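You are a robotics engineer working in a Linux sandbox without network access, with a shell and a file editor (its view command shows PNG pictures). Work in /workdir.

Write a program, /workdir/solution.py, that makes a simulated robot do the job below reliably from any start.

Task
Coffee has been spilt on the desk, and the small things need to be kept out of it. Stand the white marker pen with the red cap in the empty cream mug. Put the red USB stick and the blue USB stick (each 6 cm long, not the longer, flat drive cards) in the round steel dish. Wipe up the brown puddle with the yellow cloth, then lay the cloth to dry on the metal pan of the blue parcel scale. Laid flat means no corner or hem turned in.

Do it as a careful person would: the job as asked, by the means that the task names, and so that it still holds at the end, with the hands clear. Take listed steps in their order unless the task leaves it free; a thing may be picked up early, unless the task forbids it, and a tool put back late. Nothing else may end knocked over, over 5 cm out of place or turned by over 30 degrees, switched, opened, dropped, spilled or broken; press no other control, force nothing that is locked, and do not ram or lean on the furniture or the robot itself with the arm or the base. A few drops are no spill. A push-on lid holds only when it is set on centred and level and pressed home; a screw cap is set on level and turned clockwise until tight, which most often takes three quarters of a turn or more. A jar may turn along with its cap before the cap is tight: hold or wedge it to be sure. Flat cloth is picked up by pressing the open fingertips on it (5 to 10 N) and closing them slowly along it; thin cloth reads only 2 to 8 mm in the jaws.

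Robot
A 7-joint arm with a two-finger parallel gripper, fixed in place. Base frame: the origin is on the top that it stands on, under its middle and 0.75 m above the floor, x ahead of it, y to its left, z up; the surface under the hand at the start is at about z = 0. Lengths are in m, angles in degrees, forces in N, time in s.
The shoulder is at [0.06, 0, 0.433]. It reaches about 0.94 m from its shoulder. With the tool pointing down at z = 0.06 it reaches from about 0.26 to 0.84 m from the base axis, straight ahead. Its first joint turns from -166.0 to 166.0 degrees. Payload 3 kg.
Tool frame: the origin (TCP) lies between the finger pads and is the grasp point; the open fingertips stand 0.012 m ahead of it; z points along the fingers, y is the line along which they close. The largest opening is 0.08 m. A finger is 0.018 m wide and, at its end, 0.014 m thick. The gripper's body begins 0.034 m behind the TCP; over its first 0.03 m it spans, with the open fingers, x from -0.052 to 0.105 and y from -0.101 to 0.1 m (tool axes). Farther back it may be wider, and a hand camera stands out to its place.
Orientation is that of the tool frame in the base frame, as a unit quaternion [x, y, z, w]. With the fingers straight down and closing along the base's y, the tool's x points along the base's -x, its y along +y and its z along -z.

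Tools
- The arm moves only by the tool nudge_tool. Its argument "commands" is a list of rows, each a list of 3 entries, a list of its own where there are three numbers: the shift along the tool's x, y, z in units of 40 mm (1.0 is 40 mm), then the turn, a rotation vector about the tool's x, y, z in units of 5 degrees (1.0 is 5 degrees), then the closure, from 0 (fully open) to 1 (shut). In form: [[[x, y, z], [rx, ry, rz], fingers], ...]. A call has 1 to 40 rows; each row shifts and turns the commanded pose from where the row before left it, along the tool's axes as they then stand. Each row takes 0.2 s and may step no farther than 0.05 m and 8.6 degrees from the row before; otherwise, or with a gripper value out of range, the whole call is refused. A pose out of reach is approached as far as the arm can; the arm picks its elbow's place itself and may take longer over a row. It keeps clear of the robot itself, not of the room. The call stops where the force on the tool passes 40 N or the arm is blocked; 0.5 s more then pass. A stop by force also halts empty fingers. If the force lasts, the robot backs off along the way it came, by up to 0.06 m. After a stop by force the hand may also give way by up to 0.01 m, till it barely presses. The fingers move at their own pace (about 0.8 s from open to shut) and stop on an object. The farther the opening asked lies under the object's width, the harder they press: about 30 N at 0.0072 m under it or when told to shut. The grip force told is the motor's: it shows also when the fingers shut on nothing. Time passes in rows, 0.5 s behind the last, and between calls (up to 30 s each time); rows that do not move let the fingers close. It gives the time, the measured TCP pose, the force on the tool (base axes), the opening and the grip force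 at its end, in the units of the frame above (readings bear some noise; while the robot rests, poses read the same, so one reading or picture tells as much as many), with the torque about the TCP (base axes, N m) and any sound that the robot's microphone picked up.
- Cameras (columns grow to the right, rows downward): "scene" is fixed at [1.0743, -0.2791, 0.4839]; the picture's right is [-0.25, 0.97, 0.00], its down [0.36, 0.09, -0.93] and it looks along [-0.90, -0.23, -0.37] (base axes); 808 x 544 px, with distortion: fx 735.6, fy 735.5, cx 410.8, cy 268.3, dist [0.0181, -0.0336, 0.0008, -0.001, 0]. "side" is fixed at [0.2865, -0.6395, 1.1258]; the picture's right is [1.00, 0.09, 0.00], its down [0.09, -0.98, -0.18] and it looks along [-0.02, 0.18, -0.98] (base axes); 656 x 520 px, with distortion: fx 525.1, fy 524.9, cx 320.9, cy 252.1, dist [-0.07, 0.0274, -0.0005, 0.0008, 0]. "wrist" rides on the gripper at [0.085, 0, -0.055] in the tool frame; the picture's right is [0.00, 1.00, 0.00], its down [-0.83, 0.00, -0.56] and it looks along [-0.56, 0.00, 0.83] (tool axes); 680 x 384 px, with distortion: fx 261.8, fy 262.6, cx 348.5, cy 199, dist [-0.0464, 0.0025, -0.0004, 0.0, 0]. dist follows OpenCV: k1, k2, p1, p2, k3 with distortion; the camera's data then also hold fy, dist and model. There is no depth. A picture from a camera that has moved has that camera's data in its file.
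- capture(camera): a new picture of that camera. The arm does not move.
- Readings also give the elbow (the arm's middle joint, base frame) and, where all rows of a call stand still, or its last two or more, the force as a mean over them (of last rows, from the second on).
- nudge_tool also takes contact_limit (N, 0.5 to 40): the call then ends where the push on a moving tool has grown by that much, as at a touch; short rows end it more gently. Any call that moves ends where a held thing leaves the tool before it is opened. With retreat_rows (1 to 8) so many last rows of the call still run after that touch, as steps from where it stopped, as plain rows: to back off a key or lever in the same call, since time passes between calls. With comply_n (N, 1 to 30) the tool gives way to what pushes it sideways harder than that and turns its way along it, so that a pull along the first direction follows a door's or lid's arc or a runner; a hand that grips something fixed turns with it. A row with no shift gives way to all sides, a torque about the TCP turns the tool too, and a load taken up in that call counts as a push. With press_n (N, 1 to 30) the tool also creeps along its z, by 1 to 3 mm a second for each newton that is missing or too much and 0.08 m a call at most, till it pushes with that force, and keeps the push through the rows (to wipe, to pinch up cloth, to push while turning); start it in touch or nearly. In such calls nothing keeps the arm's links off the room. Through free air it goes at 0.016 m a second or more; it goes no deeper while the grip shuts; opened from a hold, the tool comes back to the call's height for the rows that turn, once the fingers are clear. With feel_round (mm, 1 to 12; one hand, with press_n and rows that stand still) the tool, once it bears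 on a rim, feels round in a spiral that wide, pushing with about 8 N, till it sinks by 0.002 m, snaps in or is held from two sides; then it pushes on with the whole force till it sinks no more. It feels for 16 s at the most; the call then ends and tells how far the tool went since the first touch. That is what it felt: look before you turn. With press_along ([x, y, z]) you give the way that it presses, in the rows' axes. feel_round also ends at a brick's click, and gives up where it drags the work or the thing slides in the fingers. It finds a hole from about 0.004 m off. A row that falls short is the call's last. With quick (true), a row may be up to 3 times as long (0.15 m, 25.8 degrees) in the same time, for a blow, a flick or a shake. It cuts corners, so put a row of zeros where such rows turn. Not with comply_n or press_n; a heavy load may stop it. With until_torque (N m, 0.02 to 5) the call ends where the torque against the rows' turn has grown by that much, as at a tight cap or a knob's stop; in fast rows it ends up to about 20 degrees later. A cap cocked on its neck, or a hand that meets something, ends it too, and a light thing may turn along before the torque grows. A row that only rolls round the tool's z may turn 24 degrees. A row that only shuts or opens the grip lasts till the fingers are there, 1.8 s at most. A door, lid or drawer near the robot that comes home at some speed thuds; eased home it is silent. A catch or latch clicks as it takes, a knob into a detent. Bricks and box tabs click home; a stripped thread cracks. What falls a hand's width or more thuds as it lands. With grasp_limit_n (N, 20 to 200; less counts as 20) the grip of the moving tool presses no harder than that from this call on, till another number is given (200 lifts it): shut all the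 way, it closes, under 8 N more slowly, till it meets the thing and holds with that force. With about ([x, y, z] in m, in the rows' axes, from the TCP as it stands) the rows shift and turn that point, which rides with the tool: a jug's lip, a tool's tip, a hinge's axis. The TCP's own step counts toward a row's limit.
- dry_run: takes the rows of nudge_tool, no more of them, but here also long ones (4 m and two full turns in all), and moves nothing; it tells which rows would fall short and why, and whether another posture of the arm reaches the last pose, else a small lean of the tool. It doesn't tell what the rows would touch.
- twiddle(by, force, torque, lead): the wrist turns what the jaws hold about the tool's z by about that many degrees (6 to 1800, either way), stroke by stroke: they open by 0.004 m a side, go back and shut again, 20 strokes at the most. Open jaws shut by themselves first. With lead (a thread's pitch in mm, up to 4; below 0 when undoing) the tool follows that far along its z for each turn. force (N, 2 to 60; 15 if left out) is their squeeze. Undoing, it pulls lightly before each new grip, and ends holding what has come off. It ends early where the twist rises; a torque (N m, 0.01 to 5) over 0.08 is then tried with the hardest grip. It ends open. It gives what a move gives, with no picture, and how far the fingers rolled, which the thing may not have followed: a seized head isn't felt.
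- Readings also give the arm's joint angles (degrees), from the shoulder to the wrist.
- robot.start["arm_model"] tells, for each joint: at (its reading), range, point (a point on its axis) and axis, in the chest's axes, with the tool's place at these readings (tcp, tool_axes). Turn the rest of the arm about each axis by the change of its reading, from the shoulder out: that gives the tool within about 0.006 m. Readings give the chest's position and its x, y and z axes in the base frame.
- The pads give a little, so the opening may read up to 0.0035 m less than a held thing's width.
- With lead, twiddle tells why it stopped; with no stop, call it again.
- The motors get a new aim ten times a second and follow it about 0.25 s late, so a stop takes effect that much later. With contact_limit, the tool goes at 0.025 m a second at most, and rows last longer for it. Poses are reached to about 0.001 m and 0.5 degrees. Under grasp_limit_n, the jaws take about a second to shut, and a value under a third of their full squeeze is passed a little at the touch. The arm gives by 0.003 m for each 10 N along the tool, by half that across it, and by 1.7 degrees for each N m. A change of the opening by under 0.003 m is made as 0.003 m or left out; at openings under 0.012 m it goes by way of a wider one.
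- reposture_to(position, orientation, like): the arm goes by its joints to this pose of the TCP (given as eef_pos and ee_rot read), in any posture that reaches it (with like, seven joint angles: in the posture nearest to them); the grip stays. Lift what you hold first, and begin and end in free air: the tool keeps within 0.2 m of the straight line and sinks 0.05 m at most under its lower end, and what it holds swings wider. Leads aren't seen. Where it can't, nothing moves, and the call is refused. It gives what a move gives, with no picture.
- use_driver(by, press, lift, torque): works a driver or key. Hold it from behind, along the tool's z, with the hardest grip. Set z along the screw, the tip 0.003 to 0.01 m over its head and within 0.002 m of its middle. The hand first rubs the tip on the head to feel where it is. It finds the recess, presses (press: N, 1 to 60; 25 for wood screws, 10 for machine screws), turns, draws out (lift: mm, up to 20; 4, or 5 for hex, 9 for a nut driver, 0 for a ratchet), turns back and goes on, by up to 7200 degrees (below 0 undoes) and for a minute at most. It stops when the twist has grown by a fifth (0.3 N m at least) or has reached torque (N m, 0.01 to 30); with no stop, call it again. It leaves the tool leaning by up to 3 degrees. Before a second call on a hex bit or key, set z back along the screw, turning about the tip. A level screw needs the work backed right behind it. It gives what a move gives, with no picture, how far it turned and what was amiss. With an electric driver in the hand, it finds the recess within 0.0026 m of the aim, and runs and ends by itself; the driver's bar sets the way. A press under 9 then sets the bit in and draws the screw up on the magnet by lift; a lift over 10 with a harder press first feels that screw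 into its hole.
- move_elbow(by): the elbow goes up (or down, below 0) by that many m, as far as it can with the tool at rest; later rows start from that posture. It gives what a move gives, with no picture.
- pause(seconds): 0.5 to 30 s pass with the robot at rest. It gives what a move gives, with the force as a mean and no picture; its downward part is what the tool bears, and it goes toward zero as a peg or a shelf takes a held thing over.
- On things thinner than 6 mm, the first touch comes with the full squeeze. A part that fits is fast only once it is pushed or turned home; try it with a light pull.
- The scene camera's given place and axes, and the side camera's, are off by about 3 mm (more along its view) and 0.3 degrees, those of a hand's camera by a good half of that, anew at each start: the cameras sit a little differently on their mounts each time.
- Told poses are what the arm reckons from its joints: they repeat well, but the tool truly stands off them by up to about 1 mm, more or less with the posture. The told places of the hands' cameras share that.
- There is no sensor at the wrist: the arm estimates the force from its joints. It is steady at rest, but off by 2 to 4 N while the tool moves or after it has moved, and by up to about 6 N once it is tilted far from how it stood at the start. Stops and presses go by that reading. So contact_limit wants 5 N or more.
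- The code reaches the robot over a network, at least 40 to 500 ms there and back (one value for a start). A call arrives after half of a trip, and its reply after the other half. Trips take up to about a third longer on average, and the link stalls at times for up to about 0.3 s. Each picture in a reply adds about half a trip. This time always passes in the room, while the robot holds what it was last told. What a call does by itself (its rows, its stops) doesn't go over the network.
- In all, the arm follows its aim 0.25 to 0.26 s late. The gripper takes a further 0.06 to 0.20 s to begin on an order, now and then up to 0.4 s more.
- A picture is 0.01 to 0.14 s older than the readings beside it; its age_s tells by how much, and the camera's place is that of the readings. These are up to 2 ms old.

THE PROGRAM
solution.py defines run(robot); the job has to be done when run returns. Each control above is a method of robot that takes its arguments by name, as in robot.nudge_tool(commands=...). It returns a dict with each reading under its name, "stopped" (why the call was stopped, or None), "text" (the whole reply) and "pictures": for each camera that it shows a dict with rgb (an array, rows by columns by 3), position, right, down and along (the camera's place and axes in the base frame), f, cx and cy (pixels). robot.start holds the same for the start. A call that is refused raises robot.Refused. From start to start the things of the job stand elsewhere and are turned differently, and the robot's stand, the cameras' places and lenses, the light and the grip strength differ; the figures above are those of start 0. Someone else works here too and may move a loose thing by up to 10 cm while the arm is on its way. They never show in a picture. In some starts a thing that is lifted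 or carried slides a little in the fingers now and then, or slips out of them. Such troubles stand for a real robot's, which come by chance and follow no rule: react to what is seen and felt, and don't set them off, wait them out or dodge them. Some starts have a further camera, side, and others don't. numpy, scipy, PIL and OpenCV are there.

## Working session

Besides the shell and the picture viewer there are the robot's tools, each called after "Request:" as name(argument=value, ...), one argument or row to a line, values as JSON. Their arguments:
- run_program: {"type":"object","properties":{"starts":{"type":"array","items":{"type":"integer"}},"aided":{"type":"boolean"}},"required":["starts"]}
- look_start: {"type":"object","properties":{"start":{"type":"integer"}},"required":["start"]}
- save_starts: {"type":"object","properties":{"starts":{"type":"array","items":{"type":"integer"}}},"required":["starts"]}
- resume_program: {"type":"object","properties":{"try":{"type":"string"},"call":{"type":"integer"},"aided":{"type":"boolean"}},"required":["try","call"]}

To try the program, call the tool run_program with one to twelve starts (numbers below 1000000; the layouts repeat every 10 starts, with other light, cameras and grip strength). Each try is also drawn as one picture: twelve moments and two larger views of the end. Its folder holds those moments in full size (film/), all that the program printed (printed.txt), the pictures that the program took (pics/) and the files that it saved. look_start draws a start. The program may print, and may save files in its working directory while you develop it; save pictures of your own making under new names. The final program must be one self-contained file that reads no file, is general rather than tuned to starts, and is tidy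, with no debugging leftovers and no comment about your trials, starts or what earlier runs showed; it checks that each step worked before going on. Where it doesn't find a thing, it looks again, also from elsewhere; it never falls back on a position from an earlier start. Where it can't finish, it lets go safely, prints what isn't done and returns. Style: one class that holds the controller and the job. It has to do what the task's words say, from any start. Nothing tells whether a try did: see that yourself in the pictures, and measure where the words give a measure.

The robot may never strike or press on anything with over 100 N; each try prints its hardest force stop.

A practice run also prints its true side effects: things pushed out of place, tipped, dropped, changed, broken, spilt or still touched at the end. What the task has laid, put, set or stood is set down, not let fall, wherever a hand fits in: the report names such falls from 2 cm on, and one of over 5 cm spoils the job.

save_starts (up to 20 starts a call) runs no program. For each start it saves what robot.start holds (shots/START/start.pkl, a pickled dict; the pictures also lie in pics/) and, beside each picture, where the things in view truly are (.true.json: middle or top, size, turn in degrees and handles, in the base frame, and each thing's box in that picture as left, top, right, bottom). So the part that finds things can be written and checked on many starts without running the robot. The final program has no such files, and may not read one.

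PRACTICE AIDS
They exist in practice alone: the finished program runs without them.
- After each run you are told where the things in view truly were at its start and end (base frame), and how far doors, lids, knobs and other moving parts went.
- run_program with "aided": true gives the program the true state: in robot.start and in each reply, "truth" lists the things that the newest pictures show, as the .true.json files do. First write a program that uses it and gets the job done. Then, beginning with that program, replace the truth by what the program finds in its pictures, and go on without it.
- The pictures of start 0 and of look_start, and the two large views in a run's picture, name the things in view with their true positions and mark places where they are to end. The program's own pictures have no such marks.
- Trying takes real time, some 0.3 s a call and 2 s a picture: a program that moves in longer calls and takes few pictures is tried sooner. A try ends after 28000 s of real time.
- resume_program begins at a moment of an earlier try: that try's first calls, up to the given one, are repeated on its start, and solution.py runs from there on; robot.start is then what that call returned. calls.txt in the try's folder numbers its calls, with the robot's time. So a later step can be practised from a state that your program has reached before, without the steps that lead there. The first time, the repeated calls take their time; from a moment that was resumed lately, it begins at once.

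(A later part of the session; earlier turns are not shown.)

```bash
cd /workdir && cat build.sh && wc -l src/*.py && cat src/a_head.py
```

```text
#!/bin/sh
# build.sh [debug [extra.py]]
cd /workdir; cat src/a_head.py src/b_vision.py src/c_arm.py src/d_job.py > solution.py
[ -n "$1" ] && cat src/z_debug.py >> solution.py
[ -n "$2" ] && cat $2 >> solution.py
python3 -c "import solution"
   61 src/a_head.py
  561 src/b_vision.py
  152 src/c_arm.py
  952 src/d_job.py
   69 src/z_debug.py
 1795 total
"""Clear a marker and two USB sticks off a desk, wipe up a puddle and lay the cloth on a scale.

Things are found with the hand's camera, in pictures redrawn as seen from straight above at the
height of the feature that is sought. Grasps are chosen for their clearance from what the camera
has seen, and every step is checked by sight or by feel before the next one begins.
Lengths are in m and angles in degrees, in the robot's base frame unless said otherwise.
"""
import re
from itertools import combinations, product
from types import SimpleNamespace as Record

import cv2
import numpy as np
from scipy import ndimage
from scipy.signal import fftconvolve
from scipy.spatial import cKDTree
from scipy.spatial.transform import Rotation

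UP = np.array([0.0, 0.0, 1.0])

# The things of the job.
MARKER_LENGTH, MARKER_RADIUS = 0.135, 0.009
MARKER_CAP_AT, MARKER_PLUG_AT = 0.044, -0.064    # middles of its two red parts, from its middle
MARKER_CAP, MARKER_PLUG = 0.047, 0.0085          # their lengths
STICK_BODY, STICK_HEIGHT = (0.045, 0.018), 0.009
STICK_REACH = 0.036                              # from the middle of its body to the end of its plug
MUG_RADIUS, MUG_RIM, MUG_FLOOR = 0.039, 0.095, 0.007
DISH_RADIUS, DISH_RIM, DISH_FLOOR = 0.073, 0.042, 0.014
PAN_SIZE, PAN_TOP = (0.160, 0.166), 0.032         # towards the scale's panel, and across
PANEL_DEPTH, PANEL_TOP = 0.047, 0.022
CLOTH_SIDE, CLOTH_THICK = 0.157, 0.004

# The robot.
FULL_GAP = 0.08
FINGERTIP = 0.012                                 # how far the fingertips stand ahead of the TCP
STAND = Record(x=(-0.25, 0.145), y=(-0.125, 0.21), top=0.10)


# ---------------------------------------------------------------------------------- geometry

def unit(angle):
    """The level unit vector with this heading."""
    return np.array([np.cos(np.radians(angle)), np.sin(np.radians(angle)), 0.0])


def heading(vector):
    return float(np.degrees(np.arctan2(vector[1], vector[0])))


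def wrap(angle, period=360.0):
    return (angle + period / 2) % period - period / 2


def at_height(point, z):
    return np.array([point[0], point[1], z], float)


def apart(a, b):
    """The level distance between two points."""
    return float(np.hypot(a[0] - b[0], a[1] - b[1]))
```

```bash
cd /workdir && cat src/c_arm.py
```

```text
# ---------------------------------------------------------------------------------- the arm
# A pose is a pair: the TCP's position, and a matrix whose columns are the tool's axes.

def hand(yaw, pitch=0.0):
    """Fingers down with the camera looking towards yaw; pitch swings them to the camera's side."""
    return Rotation.from_euler("ZY", [yaw, 180 + pitch], degrees=True).as_matrix()


def shifted(pose, by):
    return pose[0] + by, pose[1]


def alike(a, b, distance, angle):
    """Whether two poses are within a distance and an angle of each other."""
    return (np.linalg.norm(a[0] - b[0]) < distance
            and (a[1] * b[1]).sum() > 1 + 2 * np.cos(np.radians(angle)))


def grasp_plan(point, lift, yaw, pitch, gap):
    """A grasp with the pads about a point, and the fingertips just over a surface at height lift."""
    rotation = hand(yaw, pitch)
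    cos, sin, _ = unit(abs(pitch))
    z = lift + 0.0015 + FINGERTIP * cos + 0.009 * sin
    grasp = (point - rotation[:, 2] * (z - point[2]) / cos, rotation)
    near = shifted(grasp, 0.045 * UP)
    above = shifted(near, -0.03 * rotation[:, 2])
    return Record(grasp=grasp, near=near, above=above, gap=gap, pitch=pitch,
                  poses=[above, grasp, above], tight=[(grasp, hand_balls(gap))])


def arm_model(readings):
    model = readings["arm_model"]
    axes, chest = np.array(model["axis"]), np.array(readings["chest position"])
    return Record(at=np.array(model["at"]), limits=np.array(model["range"]), chest=chest,
                  points=np.array(model["point"]), axes=axes, tcp=np.array(model["tcp"]),
                  tool=np.array(model["tool_axes"]).T, shoulder=chest + model["point"][0],
                  crosses=[np.cross(np.eye(3), axis / np.linalg.norm(axis)) for axis in axes])


def bearing(arm, point):
    return heading(point - arm.shoulder)


def posture(arm, joints):
    """The tool's pose and each joint's point and axis at these joint angles."""
    turn, shift, points, axes = np.eye(3), arm.chest, [], []
    for point, axis, cross, angle in zip(arm.points, arm.axes, arm.crosses,
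                                         np.radians(joints - arm.at)):
        points.append(turn @ point + shift)
        axes.append(turn @ axis)
        turn = turn + turn @ (np.sin(angle) * cross + (1 - np.cos(angle)) * cross @ cross)
        shift = points[-1] - turn @ point
    return Record(joints=joints, pose=(turn @ arm.tcp + shift, turn @ arm.tool),
                  points=np.array(points), axes=np.array(axes))


def follow(arm, state, pose):
    """The posture that reaches a nearby pose with the least motion, or None."""
    for _ in range(14):
        twist = pose[1] @ state.pose[1].T
        error = np.r_[pose[0] - state.pose[0], 0.1 * (twist - twist.T)[[2, 0, 1], [1, 2, 0]]]
        if np.linalg.norm(error) < 0.002:
            return state
        jacobian = np.c_[np.cross(state.axes, state.pose[0] - state.points), 0.2 * state.axes].T
        ease = np.clip(abs(arm.limits - state.joints[:, None]).min(axis=1) / 15, 0.15, 1)
        step = ease * (jacobian.T @ np.linalg.solve(ease * jacobian @ jacobian.T + 2e-4 * np.eye(6),
                                                    error))
        step = np.degrees(step) / max(1.0, abs(step).max() / 0.4)
        state = posture(arm, np.clip(state.joints + step, *arm.limits.T))
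    return None


def tilt_and_roll(arm, pose):
    """The tool's tilt as a rotation vector, and about how far the wrist is rolled from its middle."""
    axis = np.cross(-UP, pose[1][:, 2])
    tilt = axis * np.arccos(np.clip(-pose[1][2, 2], -1, 1)) / max(np.linalg.norm(axis), 1e-9)
    yaw = heading(-Rotation.from_rotvec(-tilt).apply(pose[1][:, 0]))
    return tilt, wrap(yaw - bearing(arm, pose[0]) + arm.limits[-1].mean())


def between(arm, start, goal, stride, turn):
    """Poses from start (left out) to goal, turning the way round that the wrist allows."""
    def split(pose):
        tilt, roll = tilt_and_roll(arm, pose)
        return np.r_[pose[0], tilt, np.radians(roll + bearing(arm, pose[0]) - arm.limits[-1].mean())]

    a, b = split(start), split(goal)
    if abs(b[6] - a[6]) > np.radians(335):
        b[6] -= np.sign(b[6] - a[6]) * 2 * np.pi
    swing = np.degrees(np.linalg.norm(b[3:6] - a[3:6]) + abs(b[6] - a[6]))
    count = int(np.ceil(max(np.linalg.norm(b[:3] - a[:3]) / stride, swing / turn, 1)))
    steps = np.linspace(a, b, count + 1)[1:]
    turns = Rotation.from_rotvec(steps[:, 3:6]) * Rotation.from_rotvec(steps[:, 6:] * UP)
    return list(zip(steps[:, :3], turns.as_matrix() @ hand(0)))


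def along(arm, poses, stride, turn):
    return [pose for start, goal in zip(poses, poses[1:])
            for pose in between(arm, start, goal, stride, turn)]


def hand_balls(gap):
    """Balls (x, y, z in the tool's frame, and radius) that stand for the hand and its camera."""
    balls = [(0, side * (gap / 2 + out), z, radius) for side in (-1, 1)
             for out, z, radius in ((0.007, 0.004, 0.009), (0.016, -0.018, 0.013))]
    balls += [(0, y, -0.054, 0.021) for y in np.linspace(-0.084, 0.084, 9)]
    balls += [(0, y, -0.082, 0.029) for y in np.linspace(-0.075, 0.075, 7)]
    balls += [(-0.036, 0, -0.052, 0.02), (-0.036, 0, -0.075, 0.02),
              (0.093, 0, -0.062, 0.026), (0.055, 0, -0.085, 0.016),
              (0, 0.08, -0.12, 0.026), (-0.052, -0.052, -0.14, 0.032),
              (0, 0, -0.13, 0.052), (0, 0, -0.19, 0.058), (0, 0, -0.24, 0.058)]
    return np.array(balls)


def arm_balls(state):
    """Balls that stand for the wrist, the forearm and the elbow."""
    elbow, wrist = state.points[3], state.points[5]
    knee = wrist - state.axes[4] * ((wrist - elbow) @ state.axes[4])
    balls = [np.r_[wrist + share * (knee - wrist), 0.065] for share in (0, 0.25, 0.5, 0.75)]
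    balls += [np.r_[wrist + 0.075 * state.axes[5], 0.055], np.r_[elbow, 0.1]]
    return np.array(balls)


def marker_balls(grip):
    return np.array([np.r_[grip.tip - back * grip.axis, MARKER_RADIUS]
                     for back in np.linspace(MARKER_RADIUS, MARKER_LENGTH - MARKER_RADIUS, 9)])


def placed(balls, pose):
    return np.c_[pose[0] + balls[:, :3] @ pose[1].T, balls[:, 3]]


def ring(centre, radius, z):
    return np.array([at_height(centre, z) + radius * unit(angle)
                     for angle in np.arange(0, 360, np.degrees(0.005 / radius))])


def slab(centre, yaw, ahead, across, z):
    """Points that fill a level rectangle, given by its extents along and across a heading."""
    return np.array([at_height(centre, z) + a * unit(yaw) + b * unit(yaw + 90)
                     for a in np.linspace(*ahead, int(np.ptp(ahead) / 0.008) + 2)
                     for b in np.linspace(*across, int(np.ptp(across) / 0.008) + 2)])


def columns_under(points):
    """The given points, thinned out, and all that lies between them and the desk."""
    points = points[np.argsort(-points[:, 2])]
    tops = points[np.unique(np.rint(points[:, :2] / 0.005), axis=0, return_index=True)[1]]
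    layers = np.vstack([tops - drop * UP for drop in np.arange(0, tops[:, 2].max(), 0.01)])
    return layers[layers[:, 2] > 0]
```

```bash
cd /workdir && sed -n 1,480p src/d_job.py
```

```text
# ---------------------------------------------------------------------------------- the job

STICKS = {"red stick": is_red, "blue stick": is_blue}
LOW_THINGS = {"dish": 0.085, "pan": 0.11, "cloth": 0.09, "puddle": 0.08}    # and their radii
FINDERS = {"mug": find_mug, "dish": find_dish, "pan": find_pan}

# Views of the desk: distance from the shoulder, bearing from the cloth's and heading from that
# bearing (both counted towards the back of the desk), height and pitch.
STATIONS = ((0.36, 0, 0, 0.25, 25), (0.58, 2, 0, 0.24, 15), (0.58, 27, 0, 0.22, 15),
            (0.55, 27, 38, 0.24, -12), (0.38, 32, 15, 0.25, 15))
MORE_STATIONS = ((0.32, 55, 0, 0.25, 25), (0.32, -25, 0, 0.25, 28), (0.5, -14, 40, 0.24, 15),
                 (0.66, 14, 50, 0.2, 10))

SHELF = Record(depth=0.25, underside=0.56)        # head room to leave along a wall
WALL_GAP = 0.02                                   # from the desk's edge to a wall behind it
OVER_ALL = 0.18                                   # a TCP this high clears all that is on the desk
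TOUCH = 6.0                                       # N
PINCH_INSET, PINCH_GAP = 0.026, 0.028             # where and how the cloth is picked up
DRAG_ON = (0.085, 0.085, 0.058)                   # heights: lifted, at the far end, and let go
DRAG_OFF = (0.065, 0.032, 0.026)
SLIDE_GAP = 0.06                                  # opening of the fingers that slide it
WET_BIAS = 0.025                                  # from its middle to where it balances when wet
UNROLL = 0.06                                     # a slide this long draws out what is tucked under
FLAT = 0.89                                       # least spread of a cloth that lies flat


class DeskTidier:
    """Drives the arm and does the job. A step that goes wrong raises RuntimeError."""

    def __init__(self, robot):
        self.robot = robot
        self.readings = robot.start
        self.arm = arm_model(robot.start)
        self.gap = FULL_GAP          # the opening asked of the fingers
        self.held = None             # what is in the fingers
        self.handled = set()         # all that has been in them
        self.chosen = None           # the last pose of the plan being carried out
        self.failed = []             # those of plans that went wrong
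        self.bumps = 0               # how often the arm has run into something
        self.mount = None            # one hand picture with the tool's pose, to place the fingers
        self.gains = {}              # white balance of each camera
        self.panorama = []           # first pictures of the room
        self.overview = []           # pictures of the whole desk
        self.toward = None           # the cloth's bearing at the start
        self.middle = None           # of the part of the desk that the job is on
        self.back = None             # +1 if the back of the desk lies anticlockwise, else -1
        self.edges, self.walls = [], []
        self.wet_hem = None          # the heading of the cloth's side that went over the puddle first
        self.things = {}             # where each thing was last seen
        self.raised = np.zeros((0, 3))
        self.obstacles = None
        self.map_obstacles()

    # ------------------------------------------------------------------------------ moving

    @property
    def pose(self):
        return (np.array(self.readings["eef_pos"]),
                Rotation.from_quat(self.readings["ee_rot"]).as_matrix())

    def rows(self, poses, stride, turn):
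        """The rows that take the tool through these poses."""
        rows, last = [], self.pose
        for pose in along(self.arm, [last, *poses], stride, turn):
            twist = Rotation.from_matrix(last[1].T @ pose[1]).as_rotvec(degrees=True)
            rows.append([(last[1].T @ (pose[0] - last[0]) / 0.04).tolist(), (twist / 5).tolist(),
                         1 - self.gap / FULL_GAP])
            last = pose
        return rows

    def send(self, rows, **options):
        """Run rows; tell whether they ended at the touch that contact_limit asks for."""
        for part in (rows[first:first + 40] for first in range(0, len(rows), 40)):
            self.readings = self.robot.nudge_tool(commands=part, **options)
            stop = self.readings["stopped"]
            if stop and "as much as was asked" in stop:
                return True
            if stop and "left the tool" in stop:
                if self.held:
                    self.lose()
            elif stop:
                self.back_off(part[:int((re.findall(r"row (\d+)", stop) or [1])[0])])
                raise RuntimeError("the arm ran into something")
        return False

    def back_off(self, rows):
        """Undo the last of the rows that ended in a bump."""
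        self.bumps += 1
        self.readings = self.robot.nudge_tool(commands=[
            [[-x for x in shift], [-x for x in turn], grip] for shift, turn, grip in rows[:-3:-1]])

    def move(self, *poses, stride=0.04, turn=8.0, **options):
        return self.send(self.rows(poses, stride, turn), **options)

    def travel(self, goal, stride=0.04):
        """Go to a pose over whatever stands in between."""
        for _ in range(2):
            self.move(*self.route(self.pose, goal, self.body()), stride=stride)
            if alike(self.pose, goal, 0.003, 2):
                break
        else:
            self.move(goal, stride=stride)
        if not alike(self.pose, goal, 0.008, 4):
            raise RuntimeError("the arm fell short of its goal")
        self.check_hold()

    def lower(self, goal, expected=0.0):
        """Feel the way to a pose and tell how far short of it a touch stopped the tool.

        The force reading is rough, so a touch earlier than expected has to be felt twice.
        """
        short = np.inf
        for _ in range(6):
            if not self.move(goal, stride=0.004, contact_limit=TOUCH):
                return 0.0
            before, short = short, self.pose[0][2] - goal[0][2]
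            if short < expected + 0.002 or before - short < 0.003:
                break
        return short

    def set_gap(self, gap, rows=1, **options):
        openings = np.linspace(min(self.readings["finger_gap"], FULL_GAP), gap, rows + 1)[1:]
        self.gap = gap
        self.send([[[0, 0, 0], [0, 0, 0], float(np.clip(1 - opening / FULL_GAP, 0, 1))]
                   for opening in openings], **options)

    def rise(self, z=OVER_ALL):
        position, rotation = self.pose
        if position[2] < z - 0.005:
            self.move((at_height(position, z), rotation), stride=0.03)

    def raise_elbow(self):
        """The elbow sags sideways as the hand turns; right it where there is room overhead."""
        outward = bearing(self.arm, self.pose[0])
        sag = abs((self.readings["elbow"] - self.arm.shoulder) @ unit(outward + 90))
        free = all(wall.offset - self.pose[0] @ wall.normal > SHELF.depth + 0.05
                   for wall in self.walls)
        if sag > 0.07 and free:
            try:
                self.readings = self.robot.move_elbow(by=0.15)
            except self.robot.Refused:
                return

    # ------------------------------------------------------------------------------ holding

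    def take(self, name, width, balls):
        """Note what the shut fingers hold, if their opening fits its width."""
        if not width[0] < self.readings["finger_gap"] < width[1]:
            raise RuntimeError(f"the fingers did not get the {name}")
        self.held = Record(name=name, width=width, balls=balls, origin=self.pose)
        self.handled.add(name)

    def check_hold(self):
        if self.held and self.readings["finger_gap"] < self.held.width[0]:
            self.lose()

    def lose(self):
        name, self.held = self.held.name, None
        self.things[name] = Record(centre=at_height(self.pose[0], 0.0))
        raise RuntimeError(f"the {name} slipped out of the fingers")

    def release(self, by):
        self.held = None
        self.set_gap(min(self.readings["finger_gap"] + by, FULL_GAP), rows=3)

    def let_go(self):
        """Put back whatever is held, and lift the open hand clear."""
        if self.held and self.held.name == "cloth":
            position, rotation = self.pose
            self.lower((at_height(position, self.surface(position, 0.04) + 0.024), rotation))
        elif self.held:
            origin = self.held.origin
            self.rise(0.24 if self.held.name == "marker" else OVER_ALL)
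            below = self.pose[0][2] - placed(self.held.balls, (self.pose[0], origin[1]))[:, 2]
            self.travel(shifted(origin, (0.03 + below.max()) * UP), stride=0.03)
            self.lower(origin, expected=0.006)
        if self.gap < PINCH_GAP:
            self.release(0.02)
        self.rise()

    # ------------------------------------------------------------------------------ planning

    def map_obstacles(self):
        """Gather all that the arm has to keep clear of."""
        for name in LOW_THINGS.keys() & self.things.keys():
            self.unmap(self.things[name].centre, LOW_THINGS[name])
        lows, highs = np.transpose([STAND.x, STAND.y])
        places = self.raised[:, :2]
        raised = self.raised[((places < lows - 0.015) | (places > highs + 0.015)).any(axis=1)]
        tall = raised[:, 2] > 0.06
        parts = [slab((0, 0), 0, STAND.x, STAND.y, STAND.top)]
        for name, thing in self.things.items():
            if name == "mug":
                parts.append(ring(thing.centre, MUG_RADIUS, MUG_RIM))
                tall &= np.linalg.norm(raised[:, :2] - thing.centre[:2], axis=1) > 0.09
            elif name == "standing marker":
                parts.append(ring(thing.centre, 0.012, MUG_FLOOR + MARKER_LENGTH))
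            elif name == "dish":
                parts.append(ring(thing.centre, DISH_RADIUS - 0.002, DISH_RIM))
            elif name == "pan":
                half = np.array(PAN_SIZE) / 2
                parts.append(slab(thing.centre, thing.yaw, (-half[0], half[0] + PANEL_DEPTH),
                                  (-half[1], half[1]), PAN_TOP))
        # The tops of tall things are often thin, dark or out of view.
        raised[tall, 2] = 0.135
        self.obstacles = cKDTree(columns_under(np.vstack([raised, *parts])))

    def unmap(self, centre, radius):
        self.raised = self.raised[np.linalg.norm(self.raised[:, :2] - centre[:2], axis=1) > radius]

    def body(self, gap=None, load=None):
        """Balls for the hand and its load, as they are now unless given."""
        if gap is None:
            gap, load = self.readings["finger_gap"], self.held.balls if self.held else None
        return hand_balls(gap) if load is None else np.vstack([hand_balls(gap), load])

    def clearances(self, balls):
        """How far each ball is from the nearest obstacle, wall or shelf."""
        room = self.obstacles.query(balls[:, :3], distance_upper_bound=0.15)[0]
        for wall in self.walls:
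            ahead = wall.offset + WALL_GAP - balls[:, :3] @ wall.normal
            shelf = np.hypot(np.maximum(ahead - SHELF.depth, 0),
                             np.maximum(SHELF.underside - balls[:, 2], 0))
            room = np.minimum(room, np.minimum(ahead, shelf))
        return room - balls[:, 3]

    def crowding(self, balls):
        """A cost that is 0 with 3 cm to spare all round, 9 at a graze and steep beyond."""
        lack = np.maximum(0.03 - self.clearances(balls).min(), 0) / 0.01
        return lack ** 2 + 10 * max(lack - 3, 0)

    def route(self, start, goal, body):
        """The lowest way from one pose to another that keeps the hand and its load clear."""
        def crowding(way):
            poses = along(self.arm, [start, *way], 0.02, 10)
            return self.crowding(np.vstack([placed(body, pose) for pose in poses]))

        ends = max(self.crowding(placed(body, pose)) for pose in (start, goal))
        low = min(start[0][2], goal[0][2])
        tried = []
        for z in [low, *np.arange(low + 0.03, 0.28, 0.03)]:
            way = [(at_height(p, z), r) for p, r in (start, goal) if p[2] < z - 0.004] + [goal]
            tried.append((crowding(way), way))
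            if tried[-1][0] <= ends + 0.5:
                break
        return min(tried, key=lambda entry: entry[0])[1]

    def strain(self, state, poses):
        """The cost of taking the arm from a posture through poses; infinite if it cannot."""
        if any(abs(tilt_and_roll(self.arm, pose)[1]) > 168 for pose in poses):
            return np.inf
        states = [state]
        for pose in along(self.arm, [state.pose, *poses], 0.07, 16):
            states.append(follow(self.arm, states[-1], pose))
            if states[-1] is None:
                return np.inf
        joints = np.array([each.joints for each in states])
        margin = abs(joints[1:, :, None] - self.arm.limits).min()
        stretch = max(48 - joints[1:, 3].min(), 0)
        return (self.crowding(np.vstack([arm_balls(each) for each in states[1:]]))
                + abs(np.diff(joints, axis=0)).sum() / 400 + max(12 - margin, 0) / 3 + stretch / 4)

    def choose(self, plans):
        """The best plan that the arm can carry out, shunning those like one that has failed.

        A plan has a cost of its own, the poses to go through, and those among them (tight, each
        with the balls that are then at the tool) at which the hand has to fit in.
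        """
        waiting, ready, refused = list(plans), [], 0
        for plan in waiting:
            plan.cost += sum(self.crowding(placed(body, pose)) for pose, body in plan.tight)
            plan.cost += sum(2.0 for pose in self.failed if alike(pose, plan.poses[-1], 0.02, 15))
        waiting.sort(key=lambda plan: -plan.cost)
        start = posture(self.arm, np.array(self.readings["joint angles"]))
        while (waiting or ready) and refused < 30:
            if waiting and (not ready or waiting[-1].cost + 0.5 < ready[-1].cost):
                plan = waiting.pop()
                plan.cost += self.strain(start, plan.poses)
                if np.isfinite(plan.cost):
                    ready = sorted([*ready, plan], key=lambda each: -each.cost)
                continue
            plan = ready.pop()
            if self.in_reach(plan.poses):
                self.chosen = plan.poses[-1]
                return plan
            refused += 1
        raise RuntimeError("the arm cannot get there")

    def in_reach(self, poses):
        rows = self.rows(poses, 0.3, 25)
        if len(rows) > 40:
            rows = self.rows(poses, 0.6, 60)
        try:
            return "fall short" not in self.robot.dry_run(commands=rows)["text"]
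        except self.robot.Refused:
            return False

    # ------------------------------------------------------------------------------ looking

    def snap(self, camera="wrist"):
        """A new picture, with its white-balanced image and the mask of its usable pixels."""
        picture = dict(self.robot.capture(camera=camera)["pictures"][camera])
        if camera not in self.gains:
            self.gains[camera] = grey_gains(picture["rgb"])
        picture["image"] = balanced(picture["rgb"], self.gains[camera])
        picture["clear"] = np.ones(picture["rgb"].shape[:2], bool)
        if camera == "wrist":
            self.mount = self.mount or (picture, *self.pose)
            picture["clear"] = ~finger_mask(*self.mount, self.readings["finger_gap"])
        return picture

    def view_plan(self, pose, base, cost):
        """A plan to take three pictures: from before or behind a pose, from it and from beside it."""
        toward = bearing(self.arm, pose[0])
        inward = -1 if apart(pose[0], self.arm.shoulder) < 0.3 else 1
        poses = [shifted(pose, -inward * base * unit(toward)), pose,
                 shifted(pose, base * unit(toward - 90 * (self.back or 1)))]
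        return Record(cost=cost, poses=poses, tight=[(pose, self.body())])

    def stereo(self, plans):
        """The pictures of the best of the plans for a view; what stands up in them is mapped."""
        pictures = []
        if not self.held:
            self.gap = FULL_GAP
        for pose in self.choose(plans).poses:
            self.move(*self.route(self.pose, pose, self.body()))
            self.check_hold()
            pictures.append(self.snap())
        self.raise_elbow()
        pictures[:2] = pictures[1::-1]
        self.raised = np.vstack([self.raised, raised_points(pictures)])
        self.map_obstacles()
        return pictures

    def get_bearings(self):
        """See in which direction the cloth lies, keeping the arm drawn in until that is known."""
        position = self.pose[0]
        facing = bearing(self.arm, position)
        poses = [None] + [(position, hand(facing + turn)) for turn in (0, 60, -60)]
        poses += [(at_height(self.arm.shoulder, 0.34) + 0.27 * unit(facing + swing), hand(facing + swing))
                  for swing in (0, 40, 0, -40, 0)]
        self.panorama, seen = [], []
        for pose in poses:
            if pose:
                self.move(pose)
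            for camera in ("wrist",) if pose else self.robot.start["pictures"]:
                self.panorama.append(self.snap(camera))
                seen.append(find_cloth(self.panorama[-1:], square(self.arm.shoulder, 0.85, 0.004),
                                       colour=is_lemon))
            cloth = min(filter(None, seen), key=lambda each: each.misfit, default=None)
            if cloth and cloth.misfit < 0.03 + 0.01 * len(seen):
                self.toward = bearing(self.arm, cloth.centre)
                self.middle = self.arm.shoulder + 0.4 * unit(self.toward)
                return
        raise RuntimeError("the cloth is nowhere to be seen")

    def survey(self, stations=STATIONS):
        """Look the desk over, and note its edges and the large things on it."""
        if self.toward is None:
            self.get_bearings()
        self.rise()
        pictures = []
        for reach, swing, turn, z, pitch in stations:
            plans = []
            for less, down in product((0, 8, 16), (0, 0.03)):
                toward = self.toward + (swing - less) * (self.back or 0)
                pose = (at_height(self.arm.shoulder, z - down) + reach * unit(toward),
                        hand(toward + turn * (self.back or 0), pitch))
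                plans.append(self.view_plan(pose, 0.05, less / 2 + 60 * down))
            pictures += self.stereo(plans)[1:]
            self.overview = pictures
            if self.back is None:
                self.find_back(pictures + self.panorama)
            if not self.things:
                self.find_walls(pictures + self.panorama)
        for name in ("mug", "dish", "pan"):
            thing = self.measure(name, pictures, square(self.middle, 0.7, 0.0025))
            if thing and not self.is_known(name, thing):
                self.note(name, thing)

    def find_back(self, pictures):
        """See to which side of the first view the greater part of the desk lies."""
        grid = square(self.middle, 0.6, 0.005)
        beige, count = colour_share(pictures, is_beige, grid, 0.0)
        desk = np.where(count > 0, 0.5 - beige, 0.0)
        self.back = max((-1, 1), key=lambda side: sample(desk, grid, slab(
            self.middle, self.toward, (-0.1, 0.25), (0.1 * side, 0.45 * side), 0.0)).sum())

    def find_walls(self, pictures):
        """Take there to be a wall behind the back edge of the desk."""
        self.edges = desk_edges(pictures, square(self.middle, 0.8, 0.003))
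        rear = unit(self.toward + 90 * self.back)
        self.walls = [edge for edge in self.edges if edge.normal @ rear > 0.7]

    def overhang(self, points):
        """The share of points that lie beyond the desk."""
        return sum((np.asarray(points) @ edge.normal > edge.offset).mean() for edge in self.edges)

    def is_known(self, name, thing):
        return name in self.things and apart(self.things[name].centre, thing.centre) < 0.012

    def note(self, name, thing):
        """Record where a thing is; if it has moved, forget what was mapped at its old place."""
        if name == "mug" and name in self.things and not self.is_known(name, thing):
            self.unmap(self.things[name].centre, 0.085)
        self.things[name] = thing
        self.map_obstacles()

    def look_at(self, point, distance=0.25, slant=12):
        """Stereo pictures of a place, seen about that many degrees off the vertical."""
        self.rise(OVER_ALL - 0.05)
        plans = []
        for turn, (pitch, off) in product((0, -35, 35, 70, -70, 120), (
                (32, -18), (27, -8), (20, 4), (12, 12), (5, 22), (-5, 34))):
            yaw = bearing(self.arm, point) + turn
            rotation = hand(yaw, pitch)
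            lens = rotation @ self.mount[2].T @ (self.mount[0]["position"] - self.mount[1])
            height = max(distance, OVER_ALL + lens[2] - point[2])
            eye = point + height * (UP - np.tan(np.radians(off)) * unit(yaw))
            plans.append(self.view_plan((eye - lens, rotation), 0.04,
                                        abs(turn) / 50 + abs(off - slant) / 12))
        pictures = self.stereo(plans)
        for name in ("mug", "dish"):
            thing = FINDERS[name](pictures, square(point, 0.25, 0.002))
            if thing and thing.score > 0.5 and not self.is_known(name, thing):
                self.note(name, thing)
        return pictures

    def sightings(self, name, picture, grid, lift=0.0):
        """The marker or a stick in one picture, taken to lie that far above the desk."""
        if name == "marker":
            return find_markers(picture, grid, lift + MARKER_RADIUS)
        return find_sticks(picture, STICKS[name], grid, lift + STICK_HEIGHT / 2)

    def measure(self, name, pictures, grid):
        """A thing as the pictures show it, or None."""
        if name in FINDERS:
            return FINDERS[name](pictures, grid)
        if name == "cloth":
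            cloth = find_cloth(pictures, grid)
            if cloth and self.on_pan(cloth):
                return find_cloth(pictures, grid, PAN_TOP + CLOTH_THICK)
            return cloth
        best = None
        for lift in (0.0, DISH_FLOOR, PANEL_TOP, PAN_TOP, DISH_RIM, MUG_RIM):
            seen = [self.sightings(name, picture, grid, lift) for picture in pictures]
            for one, other in combinations(seen, 2):
                for a, b in product(one, other):
                    slip = apart(a.centre, b.centre)
                    misfit = 3 * slip + (a.misfit + b.misfit) / 2 + 0.003 * (lift > 0)
                    if (a.whole and b.whole and slip < 0.004 and lift in self.rests_at(a.centre)
                            and (best is None or misfit < best.misfit)):
                        best = Record(centre=(a.centre + b.centre) / 2, yaw=a.yaw, lift=lift,
                                      misfit=misfit)
        return best if best and best.misfit < (0.03 if name == "marker" else 0.016) else None

    def rests_at(self, place):
        """The heights at which a small thing might lie at a place."""
        heights = [float(self.surface(place, margin)) for margin in (-0.008, 0.0)]
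        for name, radius, tops in (("dish", DISH_RADIUS, (DISH_FLOOR, PAN_TOP, DISH_RIM)),
                                   ("mug", MUG_RADIUS, (MUG_RIM,))):
            if name in self.things and apart(place, self.things[name].centre) < radius:
                return tops
        return heights

    def surface(self, points, margin=0.0):
        """The height of the desk or the scale at points, the scale being wider by a margin."""
        points = np.asarray(points)[..., :2]
        if "pan" not in self.things:
            return np.zeros(points.shape[:-1])
        pan = self.things["pan"]
        ahead, across = ((points - pan.centre[:2]) @ unit(pan.yaw + turn)[:2] for turn in (0, 90))
        length, width = np.array(PAN_SIZE) / 2 + margin
        return (abs(across) < width) * np.maximum(
            PAN_TOP * (abs(ahead) < length),
            PANEL_TOP * (abs(ahead - PANEL_DEPTH / 2) < length + PANEL_DEPTH / 2))

    def on_pan(self, cloth):
        return (self.surface(cloth.points) == PAN_TOP).mean() > 0.25
```

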